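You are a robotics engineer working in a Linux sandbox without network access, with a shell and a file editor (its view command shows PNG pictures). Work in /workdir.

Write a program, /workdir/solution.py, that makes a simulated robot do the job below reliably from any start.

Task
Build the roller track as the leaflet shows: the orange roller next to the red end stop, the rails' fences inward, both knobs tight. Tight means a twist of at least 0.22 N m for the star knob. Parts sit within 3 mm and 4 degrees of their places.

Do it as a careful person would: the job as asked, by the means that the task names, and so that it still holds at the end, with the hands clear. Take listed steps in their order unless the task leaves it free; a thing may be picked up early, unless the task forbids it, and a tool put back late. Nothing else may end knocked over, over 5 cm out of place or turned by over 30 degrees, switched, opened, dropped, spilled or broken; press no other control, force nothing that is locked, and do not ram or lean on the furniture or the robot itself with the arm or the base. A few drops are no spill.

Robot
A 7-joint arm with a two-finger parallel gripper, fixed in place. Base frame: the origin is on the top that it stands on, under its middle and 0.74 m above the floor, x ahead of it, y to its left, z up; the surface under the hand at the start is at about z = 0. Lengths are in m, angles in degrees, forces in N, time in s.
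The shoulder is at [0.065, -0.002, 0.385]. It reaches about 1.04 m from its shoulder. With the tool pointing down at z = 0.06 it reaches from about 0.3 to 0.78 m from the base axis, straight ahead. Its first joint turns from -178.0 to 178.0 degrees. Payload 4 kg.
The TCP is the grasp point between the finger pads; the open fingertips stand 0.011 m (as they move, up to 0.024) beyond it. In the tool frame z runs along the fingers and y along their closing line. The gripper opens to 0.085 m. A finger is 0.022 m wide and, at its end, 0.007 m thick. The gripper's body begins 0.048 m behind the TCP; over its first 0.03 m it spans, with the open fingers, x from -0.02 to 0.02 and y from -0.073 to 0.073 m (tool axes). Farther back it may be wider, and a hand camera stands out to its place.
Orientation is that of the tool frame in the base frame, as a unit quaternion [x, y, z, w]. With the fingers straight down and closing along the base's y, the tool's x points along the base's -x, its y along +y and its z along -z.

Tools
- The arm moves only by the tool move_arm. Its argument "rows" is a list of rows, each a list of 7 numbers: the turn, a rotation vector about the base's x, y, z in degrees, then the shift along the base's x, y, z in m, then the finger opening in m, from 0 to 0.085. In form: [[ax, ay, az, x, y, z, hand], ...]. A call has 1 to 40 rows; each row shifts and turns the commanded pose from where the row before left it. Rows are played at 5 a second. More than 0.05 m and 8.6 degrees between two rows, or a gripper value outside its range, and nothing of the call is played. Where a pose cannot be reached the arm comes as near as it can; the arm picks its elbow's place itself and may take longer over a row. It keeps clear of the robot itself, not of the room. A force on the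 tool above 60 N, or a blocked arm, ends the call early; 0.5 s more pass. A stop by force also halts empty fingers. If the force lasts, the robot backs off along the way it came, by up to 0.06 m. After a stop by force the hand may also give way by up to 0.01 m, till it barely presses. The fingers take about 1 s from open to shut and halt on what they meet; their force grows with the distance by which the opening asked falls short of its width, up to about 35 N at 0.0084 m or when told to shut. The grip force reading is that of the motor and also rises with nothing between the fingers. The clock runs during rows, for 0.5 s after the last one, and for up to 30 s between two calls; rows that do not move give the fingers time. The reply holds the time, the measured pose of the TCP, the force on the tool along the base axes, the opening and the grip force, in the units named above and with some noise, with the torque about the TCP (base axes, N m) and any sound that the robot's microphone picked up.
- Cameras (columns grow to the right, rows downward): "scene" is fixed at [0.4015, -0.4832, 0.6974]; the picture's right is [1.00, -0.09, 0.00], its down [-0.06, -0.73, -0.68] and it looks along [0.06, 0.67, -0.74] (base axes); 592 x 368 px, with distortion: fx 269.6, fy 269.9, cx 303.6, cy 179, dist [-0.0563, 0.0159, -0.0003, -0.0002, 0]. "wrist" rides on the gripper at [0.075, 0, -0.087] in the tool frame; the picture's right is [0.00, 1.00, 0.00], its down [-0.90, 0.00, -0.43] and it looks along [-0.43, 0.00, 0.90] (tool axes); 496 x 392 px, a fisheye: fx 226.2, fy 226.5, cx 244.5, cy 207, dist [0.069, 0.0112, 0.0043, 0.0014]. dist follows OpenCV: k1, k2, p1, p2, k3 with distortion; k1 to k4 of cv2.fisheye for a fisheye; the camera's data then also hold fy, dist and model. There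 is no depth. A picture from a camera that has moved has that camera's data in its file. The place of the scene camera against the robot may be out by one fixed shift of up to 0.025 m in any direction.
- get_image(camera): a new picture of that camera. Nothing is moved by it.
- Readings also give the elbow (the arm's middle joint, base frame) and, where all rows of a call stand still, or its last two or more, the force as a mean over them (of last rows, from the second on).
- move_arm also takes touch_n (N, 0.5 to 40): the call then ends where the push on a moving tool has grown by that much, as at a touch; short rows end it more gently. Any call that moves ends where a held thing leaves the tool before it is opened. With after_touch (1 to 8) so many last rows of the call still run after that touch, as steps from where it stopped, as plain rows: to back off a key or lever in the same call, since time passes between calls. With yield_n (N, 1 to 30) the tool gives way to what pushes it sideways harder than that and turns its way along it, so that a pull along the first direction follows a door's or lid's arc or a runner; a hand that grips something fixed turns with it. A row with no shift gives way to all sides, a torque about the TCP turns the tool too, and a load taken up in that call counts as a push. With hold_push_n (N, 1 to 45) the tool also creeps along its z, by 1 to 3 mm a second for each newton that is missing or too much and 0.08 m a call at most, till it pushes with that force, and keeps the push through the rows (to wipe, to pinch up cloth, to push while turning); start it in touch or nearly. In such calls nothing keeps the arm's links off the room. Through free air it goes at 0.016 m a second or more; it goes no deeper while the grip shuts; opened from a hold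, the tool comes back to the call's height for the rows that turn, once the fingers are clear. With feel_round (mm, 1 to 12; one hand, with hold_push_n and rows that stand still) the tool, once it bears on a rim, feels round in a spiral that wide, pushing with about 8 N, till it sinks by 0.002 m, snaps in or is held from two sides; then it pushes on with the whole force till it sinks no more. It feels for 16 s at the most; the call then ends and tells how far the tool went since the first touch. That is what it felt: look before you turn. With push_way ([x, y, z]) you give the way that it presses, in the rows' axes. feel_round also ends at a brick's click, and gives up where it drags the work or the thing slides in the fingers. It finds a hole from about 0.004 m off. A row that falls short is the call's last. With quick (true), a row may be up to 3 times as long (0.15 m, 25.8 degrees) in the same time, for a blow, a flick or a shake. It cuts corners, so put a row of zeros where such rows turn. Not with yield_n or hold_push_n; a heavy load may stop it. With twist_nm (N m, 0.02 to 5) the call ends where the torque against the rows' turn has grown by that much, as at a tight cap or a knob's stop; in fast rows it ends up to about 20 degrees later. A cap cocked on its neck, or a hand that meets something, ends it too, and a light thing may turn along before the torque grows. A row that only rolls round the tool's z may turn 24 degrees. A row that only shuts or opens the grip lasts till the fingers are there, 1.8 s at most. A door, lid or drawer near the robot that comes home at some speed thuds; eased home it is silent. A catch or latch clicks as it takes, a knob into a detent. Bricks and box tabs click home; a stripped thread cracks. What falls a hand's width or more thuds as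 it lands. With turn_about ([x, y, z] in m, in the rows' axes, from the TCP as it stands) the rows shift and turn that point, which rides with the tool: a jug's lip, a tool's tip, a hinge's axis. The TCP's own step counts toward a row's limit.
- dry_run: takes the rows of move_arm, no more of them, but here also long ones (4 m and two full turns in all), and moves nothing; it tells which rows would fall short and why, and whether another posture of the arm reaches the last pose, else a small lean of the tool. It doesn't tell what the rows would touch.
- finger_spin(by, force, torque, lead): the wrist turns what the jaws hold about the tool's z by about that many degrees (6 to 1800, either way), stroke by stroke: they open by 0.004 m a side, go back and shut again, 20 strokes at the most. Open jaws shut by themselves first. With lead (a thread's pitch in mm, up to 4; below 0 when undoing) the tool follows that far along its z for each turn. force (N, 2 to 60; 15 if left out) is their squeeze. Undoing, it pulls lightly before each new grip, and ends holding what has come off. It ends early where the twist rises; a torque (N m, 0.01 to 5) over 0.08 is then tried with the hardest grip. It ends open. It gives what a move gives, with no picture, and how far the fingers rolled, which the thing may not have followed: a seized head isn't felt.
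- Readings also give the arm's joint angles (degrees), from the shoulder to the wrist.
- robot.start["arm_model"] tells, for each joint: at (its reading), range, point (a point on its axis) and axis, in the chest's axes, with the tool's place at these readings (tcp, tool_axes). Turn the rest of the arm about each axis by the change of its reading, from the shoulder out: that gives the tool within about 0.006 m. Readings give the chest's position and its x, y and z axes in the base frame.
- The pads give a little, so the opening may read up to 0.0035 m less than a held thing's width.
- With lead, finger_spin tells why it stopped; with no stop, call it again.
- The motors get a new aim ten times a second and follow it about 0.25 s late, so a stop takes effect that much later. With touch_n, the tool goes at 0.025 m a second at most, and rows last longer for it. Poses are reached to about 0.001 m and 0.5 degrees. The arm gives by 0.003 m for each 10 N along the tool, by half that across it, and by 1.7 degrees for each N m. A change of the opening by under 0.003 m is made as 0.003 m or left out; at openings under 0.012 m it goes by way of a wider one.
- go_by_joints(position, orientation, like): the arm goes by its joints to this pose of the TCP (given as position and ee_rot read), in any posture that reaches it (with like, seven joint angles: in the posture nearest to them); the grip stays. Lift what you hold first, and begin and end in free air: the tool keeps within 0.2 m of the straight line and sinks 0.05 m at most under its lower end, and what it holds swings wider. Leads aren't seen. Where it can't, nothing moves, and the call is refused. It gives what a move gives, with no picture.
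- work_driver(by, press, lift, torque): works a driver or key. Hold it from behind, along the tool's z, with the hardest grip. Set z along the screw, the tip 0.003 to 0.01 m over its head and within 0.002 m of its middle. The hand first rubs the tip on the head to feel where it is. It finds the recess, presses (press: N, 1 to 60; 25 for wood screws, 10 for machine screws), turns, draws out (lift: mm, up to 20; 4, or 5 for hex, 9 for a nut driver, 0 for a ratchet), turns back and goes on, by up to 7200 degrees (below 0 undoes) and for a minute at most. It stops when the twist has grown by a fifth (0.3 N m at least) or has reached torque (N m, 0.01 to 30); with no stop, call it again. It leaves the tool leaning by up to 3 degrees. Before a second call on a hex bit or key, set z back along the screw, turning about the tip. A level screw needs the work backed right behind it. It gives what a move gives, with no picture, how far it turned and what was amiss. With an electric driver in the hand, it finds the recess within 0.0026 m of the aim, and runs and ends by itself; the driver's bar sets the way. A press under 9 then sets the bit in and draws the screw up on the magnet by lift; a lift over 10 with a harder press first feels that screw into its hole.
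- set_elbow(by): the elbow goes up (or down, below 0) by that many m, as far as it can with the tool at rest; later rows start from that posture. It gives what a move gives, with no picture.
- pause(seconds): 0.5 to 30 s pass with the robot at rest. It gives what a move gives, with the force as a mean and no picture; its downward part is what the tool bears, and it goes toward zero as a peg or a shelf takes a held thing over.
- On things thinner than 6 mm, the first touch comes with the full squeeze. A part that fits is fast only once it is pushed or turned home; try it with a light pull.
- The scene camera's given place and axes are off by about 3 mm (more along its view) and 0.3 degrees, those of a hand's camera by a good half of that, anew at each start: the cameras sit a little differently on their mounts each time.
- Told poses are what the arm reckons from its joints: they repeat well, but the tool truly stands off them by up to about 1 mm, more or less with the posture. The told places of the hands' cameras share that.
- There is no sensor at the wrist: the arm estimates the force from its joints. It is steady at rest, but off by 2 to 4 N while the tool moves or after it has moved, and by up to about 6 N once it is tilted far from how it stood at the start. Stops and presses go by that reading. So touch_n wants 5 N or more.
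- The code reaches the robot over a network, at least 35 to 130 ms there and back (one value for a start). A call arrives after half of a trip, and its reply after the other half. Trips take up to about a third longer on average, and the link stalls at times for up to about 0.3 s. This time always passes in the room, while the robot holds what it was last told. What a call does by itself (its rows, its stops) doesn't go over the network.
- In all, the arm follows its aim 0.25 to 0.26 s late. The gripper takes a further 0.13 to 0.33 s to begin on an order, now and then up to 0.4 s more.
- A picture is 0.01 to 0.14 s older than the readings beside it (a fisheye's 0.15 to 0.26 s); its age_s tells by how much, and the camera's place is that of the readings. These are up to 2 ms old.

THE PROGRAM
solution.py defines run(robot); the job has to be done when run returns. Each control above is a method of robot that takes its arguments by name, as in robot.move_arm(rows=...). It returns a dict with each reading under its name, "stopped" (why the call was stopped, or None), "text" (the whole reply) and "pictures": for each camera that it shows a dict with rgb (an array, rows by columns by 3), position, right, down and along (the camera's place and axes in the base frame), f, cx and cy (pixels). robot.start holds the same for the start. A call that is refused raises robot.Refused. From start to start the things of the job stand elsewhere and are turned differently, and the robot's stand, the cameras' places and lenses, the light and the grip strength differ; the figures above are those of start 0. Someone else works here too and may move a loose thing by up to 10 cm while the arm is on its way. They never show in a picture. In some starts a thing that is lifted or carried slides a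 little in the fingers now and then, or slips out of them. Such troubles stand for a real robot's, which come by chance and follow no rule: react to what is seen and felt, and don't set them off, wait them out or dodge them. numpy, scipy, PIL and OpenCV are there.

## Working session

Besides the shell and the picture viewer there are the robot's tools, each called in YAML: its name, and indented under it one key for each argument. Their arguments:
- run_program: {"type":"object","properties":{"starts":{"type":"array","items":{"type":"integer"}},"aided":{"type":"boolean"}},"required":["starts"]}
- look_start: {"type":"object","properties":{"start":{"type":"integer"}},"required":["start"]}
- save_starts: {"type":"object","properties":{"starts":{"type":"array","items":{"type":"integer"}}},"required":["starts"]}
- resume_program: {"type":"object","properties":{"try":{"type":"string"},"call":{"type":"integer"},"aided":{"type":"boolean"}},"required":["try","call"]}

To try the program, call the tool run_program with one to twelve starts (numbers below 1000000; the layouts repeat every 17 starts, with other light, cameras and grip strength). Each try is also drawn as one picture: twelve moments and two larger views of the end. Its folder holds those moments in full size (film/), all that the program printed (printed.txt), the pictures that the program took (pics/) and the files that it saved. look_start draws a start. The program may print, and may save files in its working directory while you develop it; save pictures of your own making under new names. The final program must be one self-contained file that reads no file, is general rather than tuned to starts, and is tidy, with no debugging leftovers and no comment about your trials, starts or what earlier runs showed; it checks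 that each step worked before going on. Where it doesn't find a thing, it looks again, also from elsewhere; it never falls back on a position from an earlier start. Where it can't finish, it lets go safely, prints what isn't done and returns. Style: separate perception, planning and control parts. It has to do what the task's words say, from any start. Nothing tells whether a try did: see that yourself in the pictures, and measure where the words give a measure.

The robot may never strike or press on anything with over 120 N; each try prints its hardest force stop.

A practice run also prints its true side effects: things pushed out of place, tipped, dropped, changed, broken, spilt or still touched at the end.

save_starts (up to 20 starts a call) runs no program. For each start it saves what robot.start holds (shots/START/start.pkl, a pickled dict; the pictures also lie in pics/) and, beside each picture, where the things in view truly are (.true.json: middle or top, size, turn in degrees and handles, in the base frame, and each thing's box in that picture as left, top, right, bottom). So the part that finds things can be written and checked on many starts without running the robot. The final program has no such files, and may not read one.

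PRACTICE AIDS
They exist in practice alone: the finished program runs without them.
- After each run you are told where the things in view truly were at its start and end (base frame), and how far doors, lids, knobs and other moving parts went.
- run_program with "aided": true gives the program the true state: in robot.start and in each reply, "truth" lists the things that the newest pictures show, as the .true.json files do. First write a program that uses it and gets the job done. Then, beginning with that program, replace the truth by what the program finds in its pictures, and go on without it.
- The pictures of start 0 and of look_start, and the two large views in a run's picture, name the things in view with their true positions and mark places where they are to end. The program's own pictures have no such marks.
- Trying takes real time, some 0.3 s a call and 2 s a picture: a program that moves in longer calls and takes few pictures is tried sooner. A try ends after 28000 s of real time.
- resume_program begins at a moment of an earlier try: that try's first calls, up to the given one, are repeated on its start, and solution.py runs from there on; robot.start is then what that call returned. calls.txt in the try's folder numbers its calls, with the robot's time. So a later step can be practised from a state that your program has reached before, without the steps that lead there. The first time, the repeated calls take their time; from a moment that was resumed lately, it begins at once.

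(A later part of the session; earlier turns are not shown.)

```bash
cd /workdir; ls; ls src dev runs; cat src/1_models.py
```

```text
dev
m1.png
m2.png
m3.png
m4.png
pics
runs
shots
solution.py
src
start0
dev:
base.py
cam.py
lib.py
logm.py
mont.py
survey_run.py
t1.py
t10.py
t11.py
t12.py
t13.py
t2.py
t3.py
t4.py
t5.py
t6.py
t7.py
t8.py
t9.py

runs:
002_start0
003_start0
004_start0
005_start0
006_start0
009_start0
009_start1
009_start11
009_start12
009_start13
009_start14
009_start15
009_start4
009_start6
010_start18
010_start21
010_start22
010_start23
010_start25
010_start28
010_start29
010_start30
010_start31
010_start32
010_start33
010_start34

src:
1_models.py
2_perception.py
3_planning.py
"""Builds the roller track: rollers into the frame, rails onto their pins, knobs screwed tight.

Parts of this file: models, perception, planning, control, and the job that ties them together.
Lengths are in m and angles in degrees; a pose is a 4 x 4 matrix.
"""
import copy
import itertools
from collections import namedtuple
from functools import lru_cache

import cv2
import numpy as np
from scipy import ndimage
from scipy.spatial.transform import Rotation

# ======================================================================================
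# Models: poses, solids, and the shapes of the parts and of the hand
# ======================================================================================

UP = np.array([0.0, 0.0, 1.0])


def pose(x=0.0, y=0.0, z=0.0, yaw=0.0, pitch=0.0, roll=0.0):
    """A pose that is turned by yaw about z, then by roll about its x, then by pitch about its y."""
    result = np.eye(4)
    result[:3, :3] = Rotation.from_euler("ZXY", [yaw, roll, pitch], degrees=True).as_matrix()
    result[:3, 3] = x, y, z
    return result


def inverse(place):
    result = np.eye(4)
    result[:3, :3] = place[:3, :3].T
    result[:3, 3] = -place[:3, :3].T @ place[:3, 3]
    return result


def transform(place, points):
    return np.asarray(points) @ place[:3, :3].T + place[:3, 3]


def shifted(place, shift):
    result = place.copy()
    result[:3, 3] += shift
    return result


def nudged(place, step):
    """The pose after a shift and a turn (a rotation vector), both in its own axes."""
    change = np.eye(4)
    change[:3, :3] = Rotation.from_rotvec(step[3:], degrees=True).as_matrix()
    change[:3, 3] = step[:3]
    return place @ change


def offset(start, end):
    """The step for which nudged(start, step) is end."""
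    change = inverse(start) @ end
    return np.r_[change[:3, 3], Rotation.from_matrix(change[:3, :3]).as_rotvec(degrees=True)]


def heading(place):
    return np.degrees(np.arctan2(place[1, 0], place[0, 0]))


def wrap(angle, period=360.0):
    return (angle + period / 2) % period - period / 2


def unit(vectors):
    return vectors / (np.linalg.norm(vectors, axis=-1, keepdims=True) + 1e-12)


def spread(half, spacing):
    """The middles of the even steps, none longer than spacing, from -half to half."""
    count = max(1, int(np.ceil(2 * half / spacing - 0.05)))
    return (2 * np.arange(count) + 1 - count) * half / count


class Box:
    """A block. traced tells which of its edges perception follows: "all", "top" or None."""

    def __init__(self, x, y, z, material, side=None, traced=None, place=None):
        low, high = np.sort([x, y, z], axis=1).T
        self.half = (high - low) / 2
        self.place = (np.eye(4) if place is None else place) @ pose(*(low + high) / 2)
        self.material, self.side, self.traced = material, side or material, traced

    def hit(self, eye, rays):
        """How far each ray goes till it enters (inf: it misses), and whether it enters by the top."""
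        rays = np.where(np.abs(rays) < 1e-9, 1e-9, rays)
        near = (-np.sign(rays) * self.half - eye) / rays
        far = (np.sign(rays) * self.half - eye) / rays
        enter = near.max(axis=1)
        depth = np.where((enter <= far.min(axis=1)) & (enter > 0), enter, np.inf)
        return depth, (near[:, 2] == enter) & (rays[:, 2] < 0)

    def distance(self, points):
        excess = np.abs(points) - self.half
        return np.linalg.norm(np.maximum(excess, 0), axis=-1) + np.minimum(excess.max(axis=-1), 0)

    def edges(self, eye, spacing):
        """Points on the traced edges, and the edges' directions there."""
        points, directions = [], []
        for axis, first, second in itertools.product(range(3), (-1, 1), (-1, 1)):
            corner = np.insert([first, second], axis, 0) * self.half
            if self.traced == "all" or corner[2] > 0:
                direction = np.eye(3)[axis]
                points.append(corner + np.outer(spread(self.half[axis], spacing), direction))
                directions.append(np.tile(direction, (len(points[-1]), 1)))
        return np.vstack(points), np.vstack(directions)

    def shell(self, spacing):
        """Points all over the surface."""
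        grid = np.meshgrid(*[np.linspace(-h, h, int(np.ceil(2 * h / spacing)) + 1) for h in self.half])
        points = np.stack(grid, axis=-1).reshape(-1, 3)
        return points[(np.abs(points) > self.half - 1e-9).any(axis=1)]


class Rod:
    """A cylinder along the z of its place."""

    def __init__(self, radius, z, material, traced=None, place=None):
        self.radius, self.half = radius, abs(z[1] - z[0]) / 2
        self.place = (np.eye(4) if place is None else place) @ pose(z=(z[0] + z[1]) / 2)
        self.material, self.side, self.traced = material, material, traced

    def rim(self, angles):
        return self.radius * np.stack([np.cos(angles), np.sin(angles), 0 * angles], axis=-1)

    def crossing(self, eye, rays):
        """Where each ray enters and leaves the cylinder, and whether it enters by an end."""
        along = np.where(np.abs(rays[:, 2]) < 1e-9, 1e-9, rays[:, 2])
        near, far = (-np.sign(along) * self.half - eye[2]) / along, (np.sign(along) * self.half - eye[2]) / along
        square = (rays[:, :2] ** 2).sum(axis=1) + 1e-12
        middle = -(rays[:, :2] @ eye[:2]) / square
        chord = middle ** 2 - (eye[:2] @ eye[:2] - self.radius ** 2) / square
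        root = np.sqrt(np.maximum(chord, 0))
        enter, leave = np.maximum(near, middle - root), np.minimum(far, middle + root)
        return np.where((chord > 0) & (enter <= leave) & (enter > 0), enter, np.inf), leave, near == enter

    def hit(self, eye, rays):
        enter, _, by_end = self.crossing(eye, rays)
        return enter, by_end

    def distance(self, points):
        excess = np.stack([np.hypot(points[..., 0], points[..., 1]) - self.radius,
                           np.abs(points[..., 2]) - self.half], axis=-1)
        return np.linalg.norm(np.maximum(excess, 0), axis=-1) + np.minimum(excess.max(axis=-1), 0)

    def grazed(self, eye):
        """The angles round the rim at which sight lines graze the mantle."""
        away = np.hypot(eye[0], eye[1])
        if away <= self.radius:
            return np.zeros(0)
        return np.arctan2(eye[1], eye[0]) + np.array([-1, 1]) * np.arccos(self.radius / away)

    def edges(self, eye, spacing):
        count = max(12, int(4 * np.pi * self.radius / spacing))
        angles = np.linspace(0, 2 * np.pi, count, endpoint=False)
        rim, tangent = self.rim(angles), unit(self.rim(angles + 1e-3) - self.rim(angles - 1e-3))
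        points, directions = [rim + self.half * UP], [tangent]
        if self.traced == "all":
            lines = (self.rim(self.grazed(eye))[:, None] + np.outer(spread(self.half, spacing), UP)).reshape(-1, 3)
            points += [rim - self.half * UP, lines]
            directions += [tangent, np.tile(UP, (len(lines), 1))]
        return np.vstack(points), np.vstack(directions)

    def shell(self, spacing):
        angles = np.linspace(0, 2 * np.pi, max(12, int(2 * np.pi * self.radius / spacing)), endpoint=False)
        levels = np.linspace(-self.half, self.half, int(np.ceil(2 * self.half / spacing)) + 1)
        return (self.rim(angles)[:, None] + np.outer(levels, UP)).reshape(-1, 3)


class Hole(Rod):
    """A hole through a plate: it shows where a sight line passes both of its ends."""

    def hit(self, eye, rays):
        enter, leave, by_end = self.crossing(eye, rays)
        return np.where(by_end & (np.abs(eye[2] + leave * rays[:, 2]) > self.half - 1e-6), enter, np.inf), by_end

    def edges(self, eye, spacing):
        points, directions = super().edges(eye, spacing)
        to_near_end = (np.sign(eye[2]) * self.half - points[:, 2]) / (eye[2] - points[:, 2])
        return points + (eye - points) * to_near_end[:, None], directions


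class Star(Rod):
    """The knob's head: a prism with six lobes, one of them along x."""

    def reach(self, angles):
        return self.radius - KNOB_NOTCH * (0.5 - 0.5 * np.cos(6 * angles)) ** 0.75

    def rim(self, angles):
        return self.reach(angles)[..., None] * np.stack([np.cos(angles), np.sin(angles), 0 * angles], axis=-1)

    def hit(self, eye, rays):
        enter, leave, by_end = self.crossing(eye, rays)
        near = np.isfinite(enter)
        depths = enter[near, None] + (leave - enter)[near, None] * np.linspace(0, 1, 16)
        x, y = (eye[i] + depths * rays[near, i, None] for i in (0, 1))
        enter[near] = np.where(np.hypot(x, y) <= self.reach(np.arctan2(y, x)), depths, np.inf).min(axis=1)
        return enter, by_end

    def grazed(self, eye):
        angles = np.radians(np.arange(360.0))
        rim = self.rim(angles)
        facing = np.cross(self.rim(angles + 1e-3) - rim, eye - rim)[:, 2] > 0
        return angles[facing != np.roll(facing, 1)]


class Body:
    """A rigid thing: its kind, its solids and its pose in the base frame."""

    def __init__(self, kind, solids, spacing=0.004):
        self.kind, self.solids, self.spacing, self.pose = kind, solids, spacing, np.eye(4)
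        points = self.shell(0.1)
        self.bounds = Box(*zip(points.min(axis=0) - 0.002, points.max(axis=0) + 0.002), None)

    def at(self, place):
        moved = copy.copy(self)
        moved.pose = place
        return moved

    @property
    def position(self):
        return self.pose[:3, 3]

    def distance(self, points):
        """How far each point is from the body (below 0: inside); farther points get a lower bound."""
        local = transform(inverse(self.pose), points)
        result = self.bounds.distance(local - self.bounds.place[:3, 3])
        near = result < 0.04
        if near.any():
            result[near] = np.min([solid.distance(transform(inverse(solid.place), local[near])) for solid in self.solids], axis=0)
        return result

    def edges(self, eye):
        """Points on the traced edges as seen from eye, and the edges' directions, in the body's frame."""
        points, directions = [], []
        for solid in self.solids:
            if solid.traced:
                on_edge, along = solid.edges(transform(inverse(self.pose @ solid.place), eye), self.spacing)
                points.append(transform(solid.place, on_edge))
                directions.append(along @ solid.place[:3, :3].T)
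        return np.vstack(points), np.vstack(directions)

    def shell(self, spacing):
        """Points all over the surface, in the body's frame."""
        return np.vstack([transform(solid.place, solid.shell(spacing)) for solid in self.solids])


# The frame's origin is on the bench under its middle; its x points to the red end stop.
BEAM_TOP = 0.046
SLOTS = (-0.120, -0.064, -0.008, 0.048, 0.104)
AXLE_HEIGHT = 0.038
STUD_LINE = 0.102
STUD_TOP = 0.0625
PIN_SPAN = 0.110

# A roller's origin is its middle, and its x is its axis.
ROLLER_RADIUS = 0.015
RACK_TOP = 0.004

# A rail's origin is on its underside at the middle hole; its x runs along it, and its fence is on the -y side.
RAIL_PLATE = 0.003
FENCE_LINE = -0.021
FENCE_TOP = 0.025

# A knob's origin is in the middle of its underside.
KNOB_TOP = 0.038
KNOB_NOTCH = 0.004
KNOB_WIDTH = 0.0325
THREAD_PITCH = 0.00125
THREAD_LENGTH = 0.0075


def make_frame():
    solids = [Box((0.147, 0.150), (-0.079, 0.079), (0.016, 0.0783), "red", traced="all"),
              Box((0.137, 0.150), (-0.079, 0.079), (0.016, 0.020), "red")]
    borders = [-0.1487] + [slot + sign * 0.0064 for slot in SLOTS for sign in (-1, 1)] + [0.1487]
    for sign in (-1, 1):
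        strip = (sign * 0.080, sign * 0.093)
        solids += [Box((-0.150, 0.150), (sign * 0.094, sign * 0.118), (0, BEAM_TOP), "bright", "wood", "top"),
                   Box((sign * 0.1104, sign * 0.1395), (-0.093, 0.093), (0, 0.016), "bright", "wood", "top"),
                   Box((borders[0], borders[-1]), strip, (0.018, 0.034), "black"),
                   Rod(0.004, (BEAM_TOP, STUD_TOP), "steel", place=pose(y=sign * STUD_LINE))]
        solids += [Box(borders[i:i + 2], strip, (0.034, 0.0468), "dark", "black", "top") for i in range(0, 12, 2)]
        solids += [Rod(0.0025, (BEAM_TOP, 0.053), "steel", place=pose(x, sign * STUD_LINE)) for x in (-PIN_SPAN, PIN_SPAN)]
    return Body("frame", solids, 0.005)


def make_roller(material):
    along = pose(pitch=90)
    solids = [Rod(ROLLER_RADIUS, (-0.075, 0.075), material, "all", along)]
    for sign in (-1, 1):
        solids += [Rod(0.0146, (sign * 0.075, sign * 0.0779), "dark", "all", along),
                   Rod(0.004, (sign * 0.0779, sign * 0.091), "steel", None, along)]
    return Body(material + " roller", solids)


def make_rack():
    """The piece of the dark rack under and beside one roller, in that roller's frame."""
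    return Body("rack", [Box((-0.057, 0.057), (-0.07, 0.07), (-ROLLER_RADIUS - RACK_TOP, -ROLLER_RADIUS), "unknown")])


def make_rail():
    solids = [Box((-0.14, 0.14), (-0.0225, 0.015), (0, RAIL_PLATE), "yellow", traced="all"),
              Box((-0.14, 0.14), (-0.0225, -0.0196), (0, FENCE_TOP), "yellow", traced="all")]
    solids += [Hole(radius, (-1e-5, RAIL_PLATE + 1e-5), "hole", "all", pose(x))
               for x, radius in ((-PIN_SPAN, 0.003), (0, 0.0045), (PIN_SPAN, 0.003))]
    return Body("rail", solids)


def make_knob():
    return Body("knob", [Star(0.0187, (0.0258, KNOB_TOP), "dark", "all"),
                         Rod(0.0088, (0.002, 0.0258), "dark", "all"),
                         Rod(0.012, (0, 0.002), "steel")], 0.003)


def make_leaflet():
    """Its origin is under the middle of the board's lower edge, and the board leans back toward x."""
    board = Box((0, 0.004), (-0.21, 0.21), (0, 0.297), "bright", traced="all", place=pose(z=0.007, pitch=30))
    return Body("leaflet", [board, Box((0.02, 0.19), (-0.2, 0.2), (0, 0.005), "wood")], 0.01)


def make_stand():
    """The robot's own stand and lowest links."""
    return Body("stand", [Box((-0.09, 0.12), (-0.13, 0.215), (0.067, 0.1), "dark"),
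                          Rod(0.1, (0, 0.067), "dark"),
                          Rod(0.05, (0.1, 0.44), "bright", place=pose(0.06)),
                          Rod(0.03, (0.1, 1.0), "dark", place=pose(-0.06, 0.17))])


WIDE_OPEN = 0.085


def fingertip(opening):
    """How far the fingertips stand beyond the TCP; they swing on links 0.0575 long."""
    return np.sqrt(0.0575 ** 2 - (opening / 2 - 0.0057) ** 2) - 0.033


def link(start, end, half_width, half_thickness):
    """A bar of the hand between two points given as (y, z) in the tool frame."""
    dy, dz = np.subtract(end, start)
    return Box((-half_width, half_width), (-half_thickness, half_thickness),
               (-0.7 * half_thickness, np.hypot(dy, dz) + 0.7 * half_thickness), "unknown",
               place=pose(0, *start, roll=np.degrees(np.arctan2(-dy, dz))))


@lru_cache(maxsize=64)
def make_hand(opening):
    """The gripper with its cameras and the wrist, in the tool frame."""
    pad, tip = opening / 2, fingertip(opening)
    solids = [Box((-0.02, 0.02), (-0.038, 0.038), (-0.078, -0.052), "unknown"),
              Rod(0.038, (-0.15, -0.075), "unknown"),
              Rod(0.045, (-0.33, -0.15), "unknown"),
              Box((-0.015, 0.015), (-0.015, 0.015), (-0.032, -0.001), "unknown", place=pose(0.075, 0, -0.087, pitch=-25.5)),
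              Box((0.03, 0.085), (-0.047, 0.047), (-0.19, -0.13), "unknown"),
              Box((-0.058, -0.035), (-0.022, 0.022), (-0.135, -0.085), "unknown")]
    for sign in (-1, 1):
        knuckle, elbow = (sign * (pad + 0.0075), tip - 0.0445), (sign * (pad + 0.0255), tip - 0.051)
        solids += [Box((-0.011, 0.011), (sign * pad, sign * (pad + 0.007)), (tip - 0.0375, tip), "unknown"),
                   link((sign * (pad + 0.007), tip - 0.019), (sign * (pad + 0.013), tip - 0.044), 0.008, 0.005),
                   link(knuckle, elbow, 0.008, 0.0065),
                   link(knuckle, (sign * 0.0132, -0.0775), 0.0195, 0.006),
                   link(elbow, (sign * (0.055 + 0.17 * pad), -0.065 - 0.5 * pad), 0.0135, 0.006)]
    return Body("hand", solids)


class Pad(Box):
    """A finger's pad. Only its edges at the tip and its inner rear edge stand out against the bench."""

    def edges(self, eye, spacing):
        points, directions = super().edges(eye, spacing)
        inner = points[:, 1] * self.place[1, 3] < 0
        rear = inner & (points[:, 0] < 0) & (directions[:, 2] > 0)
        square = (np.abs(points[:, 0]) < self.half[0] - 0.003) | (points[:, 2] < self.half[2] - 0.003) | (directions[:, 1] > 0)
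        keep = ((points[:, 2] == self.half[2]) | rear) & square
        return points[keep], directions[keep]


def make_fingers(opening):
    """The two finger pads alone, for finding where the hand camera truly sits."""
    pad, tip = opening / 2, fingertip(opening) - 0.0007
    return Body("fingers", [Pad((-0.0101, 0.0093), (sign * pad, sign * (pad + 0.007)), (tip - 0.0375, tip), "dark", traced="all")
                            for sign in (-1, 1)], 0.001)


FRAME, RAIL, KNOB, LEAFLET, STAND = make_frame(), make_rail(), make_knob(), make_leaflet(), make_stand()
STEEL_ROLLER, ORANGE_ROLLER, RACK = make_roller("steel"), make_roller("orange"), make_rack()
```

```bash
cd /workdir; cat src/2_perception.py; cat src/3_planning.py
```

```text
# ======================================================================================
# Perception: pictures, fitting a model's edges to them, and searching the bench
# ======================================================================================

WOOD = np.array([0.86, 0.78, 0.66])

# Three cues, each a mix of red, green and blue: lightness, warmth and redness. Bare wood has neither of the last two.
LIGHT, WARM, RED = range(3)
CUE_MIX = np.array([[0.3, 0.5, 0.2], [0.5, 0.5, -1.24], [1.0, -1.1, 0.0]])

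# The materials by rank, each with its rough colour and the cue that tells it from those further down.
MATERIALS = {
    "unknown": ((0.15, 0.15, 0.15), LIGHT),
    "yellow": ((0.85, 0.72, 0.24), WARM),
    "red": ((0.62, 0.17, 0.15), RED),
    "orange": ((0.88, 0.52, 0.22), WARM),
    "black": ((0.17, 0.17, 0.17), LIGHT),
    "dark": ((0.32, 0.32, 0.32), LIGHT),
    "steel": ((0.58, 0.57, 0.56), LIGHT),
    "hole": ((0.45, 0.40, 0.34), LIGHT),
    "bright": ((0.85, 0.85, 0.85), WARM),
    "wood": (WOOD, LIGHT),
}
RANK = {name: rank for rank, name in enumerate(MATERIALS)}
MATERIAL_CUE = np.array([cue for _, cue in MATERIALS.values()])
MATERIAL_LEVELS = np.array([colour for colour, _ in MATERIALS.values()]) @ CUE_MIX.T

Fit = namedtuple("Fit", "body support seen")
Mount = namedtuple("Mount", "told error")  # the camera's told pose in the tool frame, and how far off that it truly is


def cast(bodies, eye, rays):
    """The depth and the material that each ray meets first; wood where it meets no body."""
    depth, material = np.full(len(rays), np.inf), np.full(len(rays), RANK["wood"])
    for body in bodies:
        to_middle = transform(body.pose, body.bounds.place[:3, 3]) - eye
        near = np.flatnonzero(to_middle @ to_middle - (rays @ to_middle) ** 2 < body.bounds.half @ body.bounds.half)
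        for solid in body.solids if len(near) else ():
            place = body.pose @ solid.place
            enter, by_top = solid.hit(transform(inverse(place), eye), rays[near] @ place[:3, :3])
            nearer = enter < depth[near]
            depth[near[nearer]] = enter[nearer]
            material[near[nearer]] = np.where(by_top[nearer], RANK[solid.material], RANK[solid.side])
    return depth, material


def camera_pose(picture):
    """The camera's pose as it is told: x to the picture's right, y down it, z along the view."""
    result = pose(*picture["position"])
    result[:3, :3] = Rotation.from_matrix([picture["right"], picture["down"], picture["along"]]).as_matrix().T
    return result


class View:
    """A picture of the hand's fisheye camera, with its colours balanced on the bench's wood."""

    FIELD = 1.12  # radians from the axis, up to which the picture is used

    def __init__(self, picture, opening, mount):
        told = camera_pose(picture)
        self.tool, self.opening = told @ inverse(mount.told), opening
        self.eye, self.axes = told[:3, 3] + self.tool[:3, :3] @ mount.error, told[:3, :3].T
        self.focal = np.array([picture["f"], picture.get("fy", picture["f"])])
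        self.centre = np.array([picture["cx"], picture["cy"]])
        self.lens = np.r_[np.asarray(picture["dist"])[3::-1], 1.0]
        self.size = np.array(picture["rgb"].shape[1::-1])
        self.hand = make_hand(round(opening, 3)).at(self.tool)
        self.colours = self.balance(picture["rgb"].astype(np.float32))
        self.cues = (self.colours @ CUE_MIX.T).astype(np.float32)

    @staticmethod
    def balance(rgb):
        pixels = rgb[::3, ::3].reshape(-1, 3)
        saturation = 1 - pixels[:, 2] / (pixels[:, 0] + 1)
        woody = pixels[(saturation > 0.1) & (saturation < 0.42) & (pixels[:, 1] > 90) & (pixels[:, 0] >= pixels[:, 1])]
        return rgb * (WOOD / np.median(woody, axis=0) if len(woody) > 200 else 1 / 255)

    def project(self, points):
        """The pixels of points in the base frame, and whether each is inside the picture."""
        local = (points - self.eye) @ self.axes.T
        angle = np.arctan2(np.hypot(local[..., 0], local[..., 1]), local[..., 2])
        pixels = self.centre + self.focal * unit(local[..., :2]) * (angle * np.polyval(self.lens, angle ** 2))[..., None]
        return pixels, (angle < self.FIELD) & ((pixels > 3) & (pixels < self.size - 4)).all(axis=-1)

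    def rays(self, pixels):
        flat = (pixels - self.centre) / self.focal
        angle = bent = np.linalg.norm(flat, axis=-1, keepdims=True)
        for _ in range(12):
            angle = bent / np.polyval(self.lens, angle ** 2)
        return np.concatenate([unit(flat) * np.sin(angle), np.cos(angle)], axis=-1) @ self.axes

    def sample(self, image, pixels):
        x, y = pixels[..., 0].astype(np.float32), pixels[..., 1].astype(np.float32)
        return cv2.remap(image, x, y, cv2.INTER_LINEAR, borderMode=cv2.BORDER_REPLICATE)


class Probes:
    """Short lines across a body's visible edges in one view, and how much the picture steps along each."""

    STEP = 0.5

    def __init__(self, view, body, others, reach):
        local, directions = body.edges(view.eye)
        points, directions = transform(body.pose, local), directions @ body.pose[:3, :3].T
        pixels, inside = view.project(points)
        along = view.project(points + 1e-4 * directions)[0] - pixels
        across = unit(along[:, ::-1] * [1, -1])
        distance = np.linalg.norm(points - view.eye, axis=1)
        inside &= np.linalg.norm(along, axis=1) > 0.25e-4 * view.focal[0] / distance

        bodies = [body] + list(others) + ([] if body.kind == "fingers" else [view.hand])
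        flanks = [pixels + side * across for side in (0.9, -0.9, 3.5, -3.5)]
        depth, material = (found.reshape(4, -1) for found in cast(bodies, view.eye, view.rays(np.vstack(flanks))))
        cue = MATERIAL_CUE[material[:2].min(axis=0)]
        contrast = MATERIAL_LEVELS[material[0], cue] - MATERIAL_LEVELS[material[1], cue]
        exposed = cast(bodies, view.eye, unit(points - view.eye))[0] > distance - 0.0006
        keep = inside & exposed & (np.abs(contrast) > 0.1) & (material != RANK["unknown"]).all(axis=0)

        self.index, self.local, self.pixels, self.across = np.flatnonzero(keep), local[keep], pixels[keep], across[keep]
        self.shifts = np.arange(-reach, reach + 0.1, self.STEP)
        self.steps = self.read(view, cue[keep], contrast[keep])
        self.levers = np.stack([((view.project(transform(nudged(body.pose, step), self.local))[0] - self.pixels)
                                 * self.across).sum(axis=1) / step.sum()
                                for step in np.diag([1e-5] * 3 + [1e-3] * 3)], axis=1)

    def read(self, view, cue, contrast):
        """The step in each probe's cue over two pixels, as a share of the contrast that is expected there."""
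        if not len(cue):
            return np.zeros((0, len(self.shifts)))
        shifts = np.arange(self.shifts[0] - 1, self.shifts[-1] + 1.1, self.STEP)
        line = self.pixels[:, None] + shifts[:, None] * self.across[:, None]
        beside = 0.8 * self.across[:, None, ::-1] * [1, -1]
        levels = sum(view.sample(view.cues, line + side * beside) for side in (-1, 0, 1))[np.arange(len(cue)), :, cue] / 3
        return (levels[:, 4:] - levels[:, :-4]) / contrast[:, None]

    def peaks(self):
        """How far along each probe its edge lies, and whether there is one."""
        steps = self.steps
        crest = (steps[:, 1:-1] >= steps[:, :-2]) & (steps[:, 1:-1] > steps[:, 2:])
        merit = crest * steps[:, 1:-1] * (1 - 0.6 * (self.shifts[1:-1] / self.shifts[-1]) ** 2)
        best, rows = merit.argmax(axis=1) + 1, np.arange(len(steps))
        before, top, after = (steps[rows, best + i] for i in (-1, 0, 1))
        between = 0.5 * (before - after) / np.minimum(before - 2 * top + after, -1e-6)
        return self.shifts[best] + self.STEP * np.clip(between, -0.5, 0.5), crest[rows, best - 1] & (top > 0.18)


def coarse_step(probes, slack):
    """Tries steps on a grid over the three freest ways to move, and returns the one that lays most edges right."""
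    levers, steps = np.vstack([p.levers for p in probes]), np.vstack([p.steps for p in probes])
    some = slice(None, None, 1 + len(levers) // 300)
    levers, steps = levers[some], np.pad(np.clip(steps[some], 0, 0.5), ((0, 0), (1, 1)))
    steps = ndimage.maximum_filter1d(steps, 3, axis=1)
    reach = probes[0].shifts[-1]
    pixels_per_unit = np.percentile(np.abs(levers), 90, axis=0) + 1e-9
    spans = np.minimum(2.5 * slack * pixels_per_unit, reach)
    free = np.argsort(-spans)[:3]
    ranges = [np.linspace(-span, span, 2 * int(span / 1.2) + 1) / scale if way in free and span > 1.2 else [0.0]
              for way, (span, scale) in enumerate(zip(spans, pixels_per_unit))]
    trials = np.stack(np.meshgrid(*ranges), axis=-1).reshape(-1, 6)
    columns = np.clip(np.rint((trials @ levers.T + reach) / Probes.STEP) + 1, 0, steps.shape[1] - 1).astype(int)
    merit = steps[np.arange(len(levers)), columns].mean(axis=1) - 0.002 * ((trials / slack) ** 2).sum(axis=1)
    return trials[merit.argmax()]


def fit(body, views, others, slack, reach=10):
    """Moves the body, within about slack of its pose, till its edges lie on those in the views.

    slack holds three shifts and three turns in the body's axes; reach is how many pixels off it may be.
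    The result's support is the share of the edges in sight that were found, and seen is their number.
    """
    slack, guess = np.asarray(slack, float), body.pose
    support, seen = 0.0, 0
    for stage, stage_reach in enumerate((reach, 3.0, 2.0, 2.0)):
        probes = [Probes(view, body, others, stage_reach) for view in views]
        levers = np.vstack([p.levers for p in probes])
        seen = len(levers)
        if seen < 12:
            return Fit(body, 0.0, seen)
        if stage == 0:
            body = body.at(nudged(body.pose, coarse_step(probes, slack)))
            continue
        misses, found = (np.concatenate(column) for column in zip(*[p.peaks() for p in probes]))
        step, drift = np.zeros(6), offset(guess, body.pose)
        for _ in range(6):
            weights = found / (1 + ((misses - levers @ step) / (0.25 * stage_reach)) ** 2)
            normal = (levers.T * weights) @ levers + np.diag(slack ** -2.0)
            step = np.linalg.solve(normal, (levers.T * weights) @ misses - drift / slack ** 2)
        body = body.at(nudged(body.pose, step))
        support = np.mean(found & (np.abs(misses - levers @ step) < 0.8))
    return Fit(body, support, seen)


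def calibrate(shots):
    """Finds the hand camera's mount from (picture, told tool pose) pairs that show the open fingers."""
    mounts = [inverse(tool) @ camera_pose(picture) for picture, tool in shots]
    told = nudged(mounts[0], np.mean([offset(mounts[0], mount) for mount in mounts], axis=0))
    errors = []
    for picture, _ in shots:
        view = View(picture, WIDE_OPEN, Mount(told, np.zeros(3)))
        found = fit(make_fingers(WIDE_OPEN).at(view.tool), [view], [], [0.002] * 3 + [0.01] * 3, reach=12)
        if found.support > 0.75:
            errors.append(offset(found.body.pose, view.tool)[:3])
    return Mount(told, np.median(errors, axis=0) if errors else np.zeros(3))


def ramp(values, start, end):
    return np.clip((values - start) / (end - start), 0, 1)


def tones(view):
    """For each pixel, how well it passes for each of the tones that the patterns are made of."""
    red, green, blue = np.moveaxis(cv2.GaussianBlur(view.colours, (0, 0), 0.6) + 0.02, -1, 0)
    light = view.cues[..., LIGHT]
    grey = ramp(red / blue, 1.19, 1.10)
    yellow = ramp(blue / green, 0.70, 0.60) * ramp(red / green, 1.52, 1.40)
    orange = ramp(blue / green, 0.80, 0.68) * ramp(red / green, 1.22, 1.32) * ramp(red / green, 2.4, 2.1)
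    crimson = ramp(red / green, 1.6, 1.9) * ramp(blue / green, 0.60, 0.72)
    plain = 1 - np.maximum.reduce([yellow, orange, crimson])
    dark = ramp(light, 0.58, 0.45) * plain
    bare = (1 - grey) * plain * (1 - dark)
    return {"dark": dark, "pale": 1 - dark, "metal": grey * ramp(light, 0.35, 0.55), "yellow": yellow, "orange": orange,
            "red": cv2.dilate(crimson, np.ones((3, 3))), "bare": bare, "covered": 1 - bare,
            "dull": plain, "paper": grey * ramp(light, 0.55, 0.7), "ground": np.maximum(bare, ramp(light, 0.62, 0.42))}


def spots(xs, ys):
    return np.array(list(itertools.product(xs, ys)))


def ring(radius, count):
    angles = np.linspace(0, 2 * np.pi, count, endpoint=False)
    return radius * np.stack([np.cos(angles), np.sin(angles)], axis=1)


# How each thing looks from above: groups of points, each with its tone and its height. The search starts from every
# place that has the first group's tone. Then come the turn after which the look repeats, and the least score.
Pattern = namedtuple("Pattern", "groups period least")


def roller_pattern(tone):
    return Pattern([(tone, 0.025, spots([-0.05, 0.0, 0.05], [0.0])),
                    ("bare", 0.02, spots([-0.092, 0.092], [-0.013, 0.013])),
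                    (tone, 0.025, spots(spread(0.075, 0.015), [-0.005, 0.005])),
                    ("ground", 0.02, spots(spread(0.075, 0.025), [-0.021, 0.021]))], 180, 0.45)


PATTERNS = {
    "frame": Pattern([("red", 0.05, spots([0.148], spread(0.075, 0.03))),
                      ("dark", BEAM_TOP, spots(spread(0.14, 0.03), [-0.085, 0.085])),
                      ("pale", BEAM_TOP, spots(spread(0.14, 0.03), [-0.102, 0.102])),
                      ("pale", BEAM_TOP, spots([-0.162, 0.162], [-0.087, 0.087]))], 360, 0.25),
    "leaflet": Pattern([("covered", 0.007, spots([0.006], [-0.2, 0.0, 0.2])),
                        ("bare", 0.007, spots([-0.007], [-0.19, -0.1, 0.0, 0.1, 0.19])),
                        ("bare", 0.007, spots([0.002], [-0.226, 0.226])),
                        ("covered", 0.007, spots([0.006, 0.02], spread(0.2, 0.04))),
                        ("paper", 0.007, spots([0.01], spread(0.2, 0.04)))], 360, 0.25),
    "steel roller": roller_pattern("metal"),
    "orange roller": roller_pattern("orange"),
    "rail": Pattern([("yellow", 0.008, spots([-0.125, 0.0, 0.125], [0.0])),
                     ("yellow", 0.008, spots(spread(0.135, 0.03), [-0.012, 0.012])),
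                     ("dull", 0.008, spots([-0.155, 0.155], [-0.01, 0.01]))], 180, 0.55),
    "knob": Pattern([("dark", 0.032, ring(0.006, 3)), ("pale", 0.032, ring(0.028, 12)), ("dark", 0.032, ring(0.012, 8)),
                     ("pale", 0.032, ring(0.036, 12))], 1, 0.45),
}


class Mosaic:
    """The bench from above, pieced together from the nearest of some views."""

    CELL = 0.0025

    def __init__(self, views):
        self.views, self.levels = views, {}
        eyes = np.array([view.eye for view in views])
        margin = 1.2 * eyes[:, 2].max()
        self.corner = eyes[:, :2].min(axis=0) - margin
        self.shape = np.ceil((eyes[:, :2].max(axis=0) + margin - self.corner) / self.CELL).astype(int)
        self.tones = [tones(view) for view in views]
        self.hidden = [self.hidden_pixels(view) for view in views]

    @staticmethod
    def hidden_pixels(view):
        width, height = view.size
        pixels = np.stack(np.meshgrid(np.arange(1.5, width, 4), np.arange(1.5, height, 4)), axis=-1)
        depth = cast([view.hand, STAND], view.eye, view.rays(pixels.reshape(-1, 2)))[0]
        coarse = cv2.dilate(np.isfinite(depth).reshape(pixels.shape[:2]).astype(np.uint8), np.ones((3, 3)))
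        return cv2.resize(coarse, (int(width), int(height)), interpolation=cv2.INTER_NEAREST)

    def level(self, height):
        """For each cell at that height, the view that shows it best (-1: none) and its pixel there."""
        if height not in self.levels:
            cells = np.stack(np.indices(self.shape), axis=-1) * self.CELL + self.corner
            points = np.dstack([cells, np.full(self.shape, height)])
            source, pixels, nearest = np.full(self.shape, -1), np.zeros_like(cells), np.full(self.shape, np.inf)
            for index, view in enumerate(self.views):
                found, inside = view.project(points)
                distance = np.linalg.norm(points - view.eye, axis=-1)
                better = inside & (view.sample(self.hidden[index], found) == 0) & (distance < np.minimum(nearest, 2 * view.eye[2]))
                source[better], pixels[better], nearest[better] = index, found[better], distance[better]
            self.levels[height] = source, pixels
        return self.levels[height]

    def layer(self, tone, height):
        """That tone's map at that height; nan where no view shows the place."""
        source, pixels = self.level(height)
        layer = np.full(self.shape, np.nan, np.float32)
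        for index, view in enumerate(self.views):
            layer[source == index] = view.sample(self.tones[index][tone], pixels)[source == index]
        layer[[0, -1]] = layer[:, [0, -1]] = np.nan
        return layer

    def in_the_open(self, cells, height, bodies):
        """Those of the cells that the bodies neither fill nor hide."""
        points = np.c_[cells * self.CELL + self.corner, np.full(len(cells), height)]
        source, free = self.level(height)[0][tuple(cells.T)], np.ones(len(cells), bool)
        for index, view in enumerate(self.views):
            sight = points[source == index] - view.eye
            free[source == index] = cast(bodies, view.eye, unit(sight))[0] > np.linalg.norm(sight, axis=1) + 0.012
        return cells[free]

    def matches(self, pattern, count, others):
        """The poses on the bench at which the pattern fits best, the best first."""
        layers = [self.layer(tone, height) for tone, height, _ in pattern.groups]
        seeds = self.in_the_open(2 * np.argwhere(layers[0][::2, ::2] > 0.5), pattern.groups[0][1], others)
        anchor = pattern.groups[0][2].mean(axis=0)
        found = []
        for yaw in np.arange(0, pattern.period, 2.0):
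            turn = pose(yaw=yaw)[:2, :2]
            cells, score = seeds, np.ones(len(seeds))
            for layer, (_, _, points) in zip(layers, pattern.groups):
                where = np.clip(cells[:, None] + np.rint((points - anchor) @ turn.T / self.CELL).astype(int), 0, self.shape - 1)
                score = score * np.nan_to_num(layer[where[..., 0], where[..., 1]], nan=0.7).mean(axis=1)
                cells, score = cells[score > pattern.least], score[score > pattern.least]
            found.append(np.c_[cells * self.CELL + self.corner - turn @ anchor, np.full(len(cells), yaw), score])
        found, best = np.vstack(found), []
        while len(found) and len(best) < count:
            x, y, yaw, score = found[found[:, 3].argmax()]
            best.append((pose(x, y, 0, yaw), score))
            found = found[np.hypot(found[:, 0] - x, found[:, 1] - y) > 0.025]
        return best


MODELS = {body.kind: body for body in (FRAME, LEAFLET, ORANGE_ROLLER, RAIL, KNOB, STEEL_ROLLER)}

# For each kind, the ways in which a thing may lie on a pose that its pattern gave, and how unsure that pose is.
LIES = {
    "frame": ([pose()], [0.006, 0.006, 0.001, 0.1, 0.1, 2]),
    "leaflet": ([pose()], [0.005, 0.008, 0.001, 0.1, 0.1, 1.5]),
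    "steel roller": ([pose(z=0.018)], [0.005, 0.005, 0.002, 0.01, 0.3, 3]),
    "orange roller": ([pose(z=0.018)], [0.005, 0.005, 0.002, 0.01, 0.3, 3]),
    "rail": ([pose(yaw=yaw) @ pose(y=0.004) for yaw in (0, 180)], [0.006, 0.006, 0.0007, 0.1, 0.1, 2]),
    "knob": ([pose(yaw=yaw) for yaw in (0, 20, 40)], [0.004, 0.004, 0.0007, 0.1, 0.1, 8]),
}


def overlap(body, others):
    points = transform(body.pose, body.shell(0.01))
    return any(other.distance(points).min() < -0.004 or other.kind == body.kind
               and np.linalg.norm(other.position - body.position) < 0.02 for other in others)


def clarity(view, body, others):
    """How well a view shows a body: the share of it that is in sight, squared, over its distance."""
    points = transform(body.pose, body.shell(0.04))[::3]
    sight = points - view.eye
    distance = np.linalg.norm(sight, axis=1)
    shown = view.project(points)[1] & (cast([view.hand] + list(others), view.eye, unit(sight))[0] > distance)
    return shown.mean() ** 2 / distance.mean()


def search(mosaic, kind, count, others):
    """Up to count things of that kind that the mosaic's views show, apart from the other bodies."""
    lies, slack = LIES[kind]
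    found = []
    for place, score in mosaic.matches(PATTERNS[kind], count + 8, others):
        known = list(others) + found
        if len(found) == count or overlap(MODELS[kind].at(place @ lies[0]), known):
            continue
        views = [max(mosaic.views, key=lambda view: clarity(view, MODELS[kind].at(place @ lies[0]), known))]
        masks = [RACK.at(place @ lies[0])] if "roller" in kind else []
        best = max((fit(MODELS[kind].at(place @ lie), views, known + masks, slack) for lie in lies), key=lambda result: result.support)
        DEBUG.append((kind, score, best))
        if best.support > 0.55 and not overlap(best.body, known):
            found.append(best.body)
    return found


# ======================================================================================
# Planning: reach, clearance, grips and routes
# ======================================================================================

SHOULDER = np.array([0.06, 0.0, 0.385])
WRIST_LENGTH = 0.3095
DOWN = pose(roll=180)


def upright(x=0.0, y=0.0, z=0.0, yaw=0.0, pitch=0.0, roll=0.0):
    """A tool pose with the fingers down and the camera toward yaw; pitch leans the wrist that way too."""
    return pose(x, y, z, yaw, pitch, roll) @ DOWN


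def posture_of(tool):
    """The wrist's azimuth and radius about the shoulder, the TCP's height, and the hand's swivel, pitch and roll."""
    yaw, roll, pitch = Rotation.from_matrix((tool @ DOWN)[:3, :3]).as_euler("ZXY", degrees=True)
    x, y, _ = tool[:3, 3] - WRIST_LENGTH * tool[:3, 2] - SHOULDER
    azimuth = np.degrees(np.arctan2(y, x))
    return np.array([azimuth, np.hypot(x, y), tool[2, 3], wrap(yaw - azimuth), pitch, roll])


def tool_in(posture):
    azimuth, radius, height, swivel, pitch, roll = posture
    tool = upright(yaw=azimuth + swivel, pitch=pitch, roll=roll)
    tool[:3, 3] = SHOULDER + transform(pose(yaw=azimuth), [radius, 0, 0]) + WRIST_LENGTH * tool[:3, 2]
    tool[2, 3] = height
    return tool
```

```bash
cd /workdir; cat dev/lib.py; cat dev/survey_run.py; cat dev/t12.py
```

```text
import glob, pickle, json, sys, time
for _f in sorted(glob.glob('/workdir/src/[1-9]*.py')): exec(compile(open(_f).read(), _f, 'exec'))
np.set_printoptions(precision=2, suppress=True, linewidth=200)
def tool_of(r):
    T = np.eye(4); T[:3,:3] = Rotation.from_quat(r['ee_rot']).as_matrix(); T[:3,3] = r['position']; return T
M0 = np.eye(4); M0[:3,3] = .07506, 0, -.08727; M0[:3,:3] = Rotation.from_euler('ZYX', [90, 0, -25.48], degrees=True).as_matrix()
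def mkview(l, r, err=np.zeros(3)):
    v = View(r['pictures']['wrist'], l['grip_width'], Mount(M0, np.asarray(err))); v.rgb = r['pictures']['wrist']['rgb']; return v
def oldlog(run, err=np.zeros(3)):
    return {n: mkview(l, r, err) for n, l, r in pickle.load(open(run + '/log.pkl', 'rb')) if 'wrist' in r['pictures']}
def shot(i, err=np.zeros(3)):
    d = pickle.load(open(f'/workdir/shots/{i}/start.pkl', 'rb')); return mkview(d, d, err)
def draw(view, bodies, others=(), sc=2, hand=False, im=None):
    if im is None: im = cv2.resize(view.rgb, None, fx=sc, fy=sc, interpolation=cv2.INTER_CUBIC)
    for b in bodies:
        p = Probes(view, b, [o for o in list(bodies) + list(others) if o is not b], 2.0)
        if not len(p.pixels): continue
        m, f = p.peaks()
        for uv, mm, ff in zip(p.pixels, m, f):
            c = (0, 255, 0) if ff and abs(mm) < 0.8 else (255, 0, 255) if ff else (255, 0, 0)
            cv2.circle(im, tuple(np.rint(((uv + .5) * sc - .5) * 16).astype(int).tolist()), 14, c, -1, cv2.LINE_AA, 4)
    if hand:
        X, Y = np.meshgrid(np.arange(496.), np.arange(392.)); d, m = cast([view.hand], view.eye, view.rays(np.stack([X, Y], -1).reshape(-1, 2)))
        mk = cv2.resize(np.isfinite(d).reshape(392, 496).astype(np.uint8), None, fx=sc, fy=sc, interpolation=cv2.INTER_NEAREST)
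        im[cv2.morphologyEx(mk, cv2.MORPH_GRADIENT, np.ones((2, 2))) > 0] = (0, 255, 255)
    return im
def sheet(name, ims, cols):
    ims = list(ims)
    while len(ims) % cols: ims.append(ims[0] * 0)
    cv2.imwrite(name, np.vstack([np.hstack(ims[r:r + cols]) for r in range(0, len(ims), cols)])[..., ::-1])
def mm(o): return np.r_[o[:3] * 1000, o[3:]]
def refine_dims(make, dims, items, free, sigma=0.002, rounds=3, bias=True):
    """items: list of (view, pose, others, slack, extra) ; jointly fits dims and per-item poses"""
    dims = dict(dims); items = [list(i) for i in items]; cur = [i[1] for i in items]
    for _ in range(rounds):
        n = len(free); N = n + 6 * len(items); A = np.zeros((N, N)); b = np.zeros(N)
        for k, (v, T0, others, slack, extra) in enumerate(items):
            body = make(*extra, dims).at(cur[k]); p = Probes(v, body, others, 2.5)
            if len(p.index) < 5: continue
            m, f = p.peaks(); J = np.zeros((len(m), N)); J[:, n + 6 * k:n + 6 * k + 6] = p.levers
            for j, key in enumerate(free):
                d2 = dict(dims); d2[key] += 1e-6; loc = make(*extra, d2).at(cur[k]).edges(v.eye)[0]
                if len(loc) != len(body.edges(v.eye)[0]): continue
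                J[:, j] = ((v.project(transform(cur[k], loc[p.index]))[0] - p.pixels) * p.across).sum(1) / 1e-6
            w = f / (1 + (m / 0.7) ** 2); A += (J.T * w) @ J; b += (J.T * w) @ m
            s = slice(n + 6 * k, n + 6 * k + 6); A[s, s] += np.diag(np.array(slack, float) ** -2); b[s] -= offset(T0, cur[k]) / np.array(slack, float) ** 2
        A[:n, :n] += np.eye(n) / sigma ** 2; A += np.eye(N) * 1e-6
        x = np.linalg.solve(A, b)
        for j, key in enumerate(free): dims[key] += x[j]
        cur = [nudged(c, x[n + 6 * k:n + 6 * k + 6]) for k, c in enumerate(cur)]
    sd = np.sqrt(np.diag(np.linalg.inv(A)))[:n]
    print(' '.join(f'{k}={dims[k]*1000:.2f}({s*1000:.2f})' for k, s in zip(free, sd)))
    return dims, cur
def truth(i):
    T={}
    for j in range(i%17,57,17):
        for f in glob.glob(f'/workdir/shots/{j}/pics/*.true.json'):
            for t in json.load(open(f))['things']:
                k={'track frame':'frame','guide rail':'rail','star knob':'knob','brake roller':'orange roller'}.get(t['name'],t['name'])
                c=np.array(t['centre'][:2]); y=t['yaw']
                if k=='leaflet': y+=90; c=c-0.092*np.array([np.cos(np.radians(y)),np.sin(np.radians(y))])
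                if 'roller' in k: y+=90
                if not any(np.hypot(*(c-o[:2]))<.01 for o in T.get(k,[])): T.setdefault(k,[]).append(np.r_[c,y])
    return T
def surveylog(run):
    L=pickle.load(open(run+'/log.pkl','rb')); m=calibrate([(r['pictures']['wrist'],tool_of(l)) for n,l,r in L]); V=[]
    for n,l,r in L: v=View(r['pictures']['wrist'],l['grip_width'],m); v.rgb=r['pictures']['wrist']['rgb']; V.append(v)
    return V,m

import pickle
def run(robot):
    def told(r):
        T=np.eye(4); T[:3,:3]=Rotation.from_quat(r['ee_rot']).as_matrix(); T[:3,3]=r['position']; return T
    state=robot.start; log=[]
    def go(P):
        nonlocal state
        here=told(state); a=posture_of(here); j7=state['joint angles'][6]; a[3]=j7+wrap(a[3]-j7)
        n=int(max(abs(P[0]-a[0])/5,abs(P[3]-a[3])/7,abs(P[1]-a[1])/.03,3))+1; rows=[]
        for t in np.linspace(0,1,n+1)[1:]:
            T=tool_in(a+(np.array(P)-a)*t)
            d=T[:3,3]-here[:3,3]; r=Rotation.from_matrix(T[:3,:3]@here[:3,:3].T).as_rotvec(degrees=True)
            k=int(np.ceil(max(np.linalg.norm(d)/.048,np.linalg.norm(r)/8.5))); rows+=[[*map(float,r/k),*map(float,d/k),0.085]]*k; here=T
        while rows:
            state=robot.move_arm(rows=rows[:40]); rows=rows[40:]
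            if state['stopped']: print(state['text'])
    az=[75,35,-5,-45,-85]
    if posture_of(told(state))[0]<-5: az=az[::-1]
    for a in az:
        go([a,.30,.32,0,-15,0]); state=robot.pause(seconds=0.5); r=robot.get_image(camera='wrist')
        print(a,state['time'],state['position'],state['joint angles']); log.append((str(a),state,r))
    pickle.dump(log,open('log.pkl','wb'))
exec(open('dev/lib.py').read())
for s in (18,21,22,23,25,28,29,30,31,32,33,34,0,1,4,6,11,12,13,14,15):
    V,m=surveylog(f'runs/0{10 if s>16 else "09"}_start{s}'); T=truth(s); t=time.time(); M=Mosaic(V); out=[]; known=[]
    for k in MODELS:
        DEBUG=[]; known+=search(M,k,len(T[k])+1,known); o=''
        for _,sc,f in DEBUG:
            P=f.body.pose@(pose(y=-.00375) if k=='rail' else np.eye(4))
            e=min((np.hypot(*(P[:2,3]-x[:2])),wrap(heading(P)-x[2],{'knob':60,'steel roller':180,'orange roller':180}.get(k,360))) for x in T[k])
            if e[0]<.025 or f.support>.4: o+=f' {sc:.2f}/{f.support:.2f}'+(f'({e[0]*1000:.0f},{e[1]:.0f})' if e[0]<.025 else '!')
        out.append(k[:2]+o)
    print(s,round(time.time()-t,1),' | '.join(out))
```

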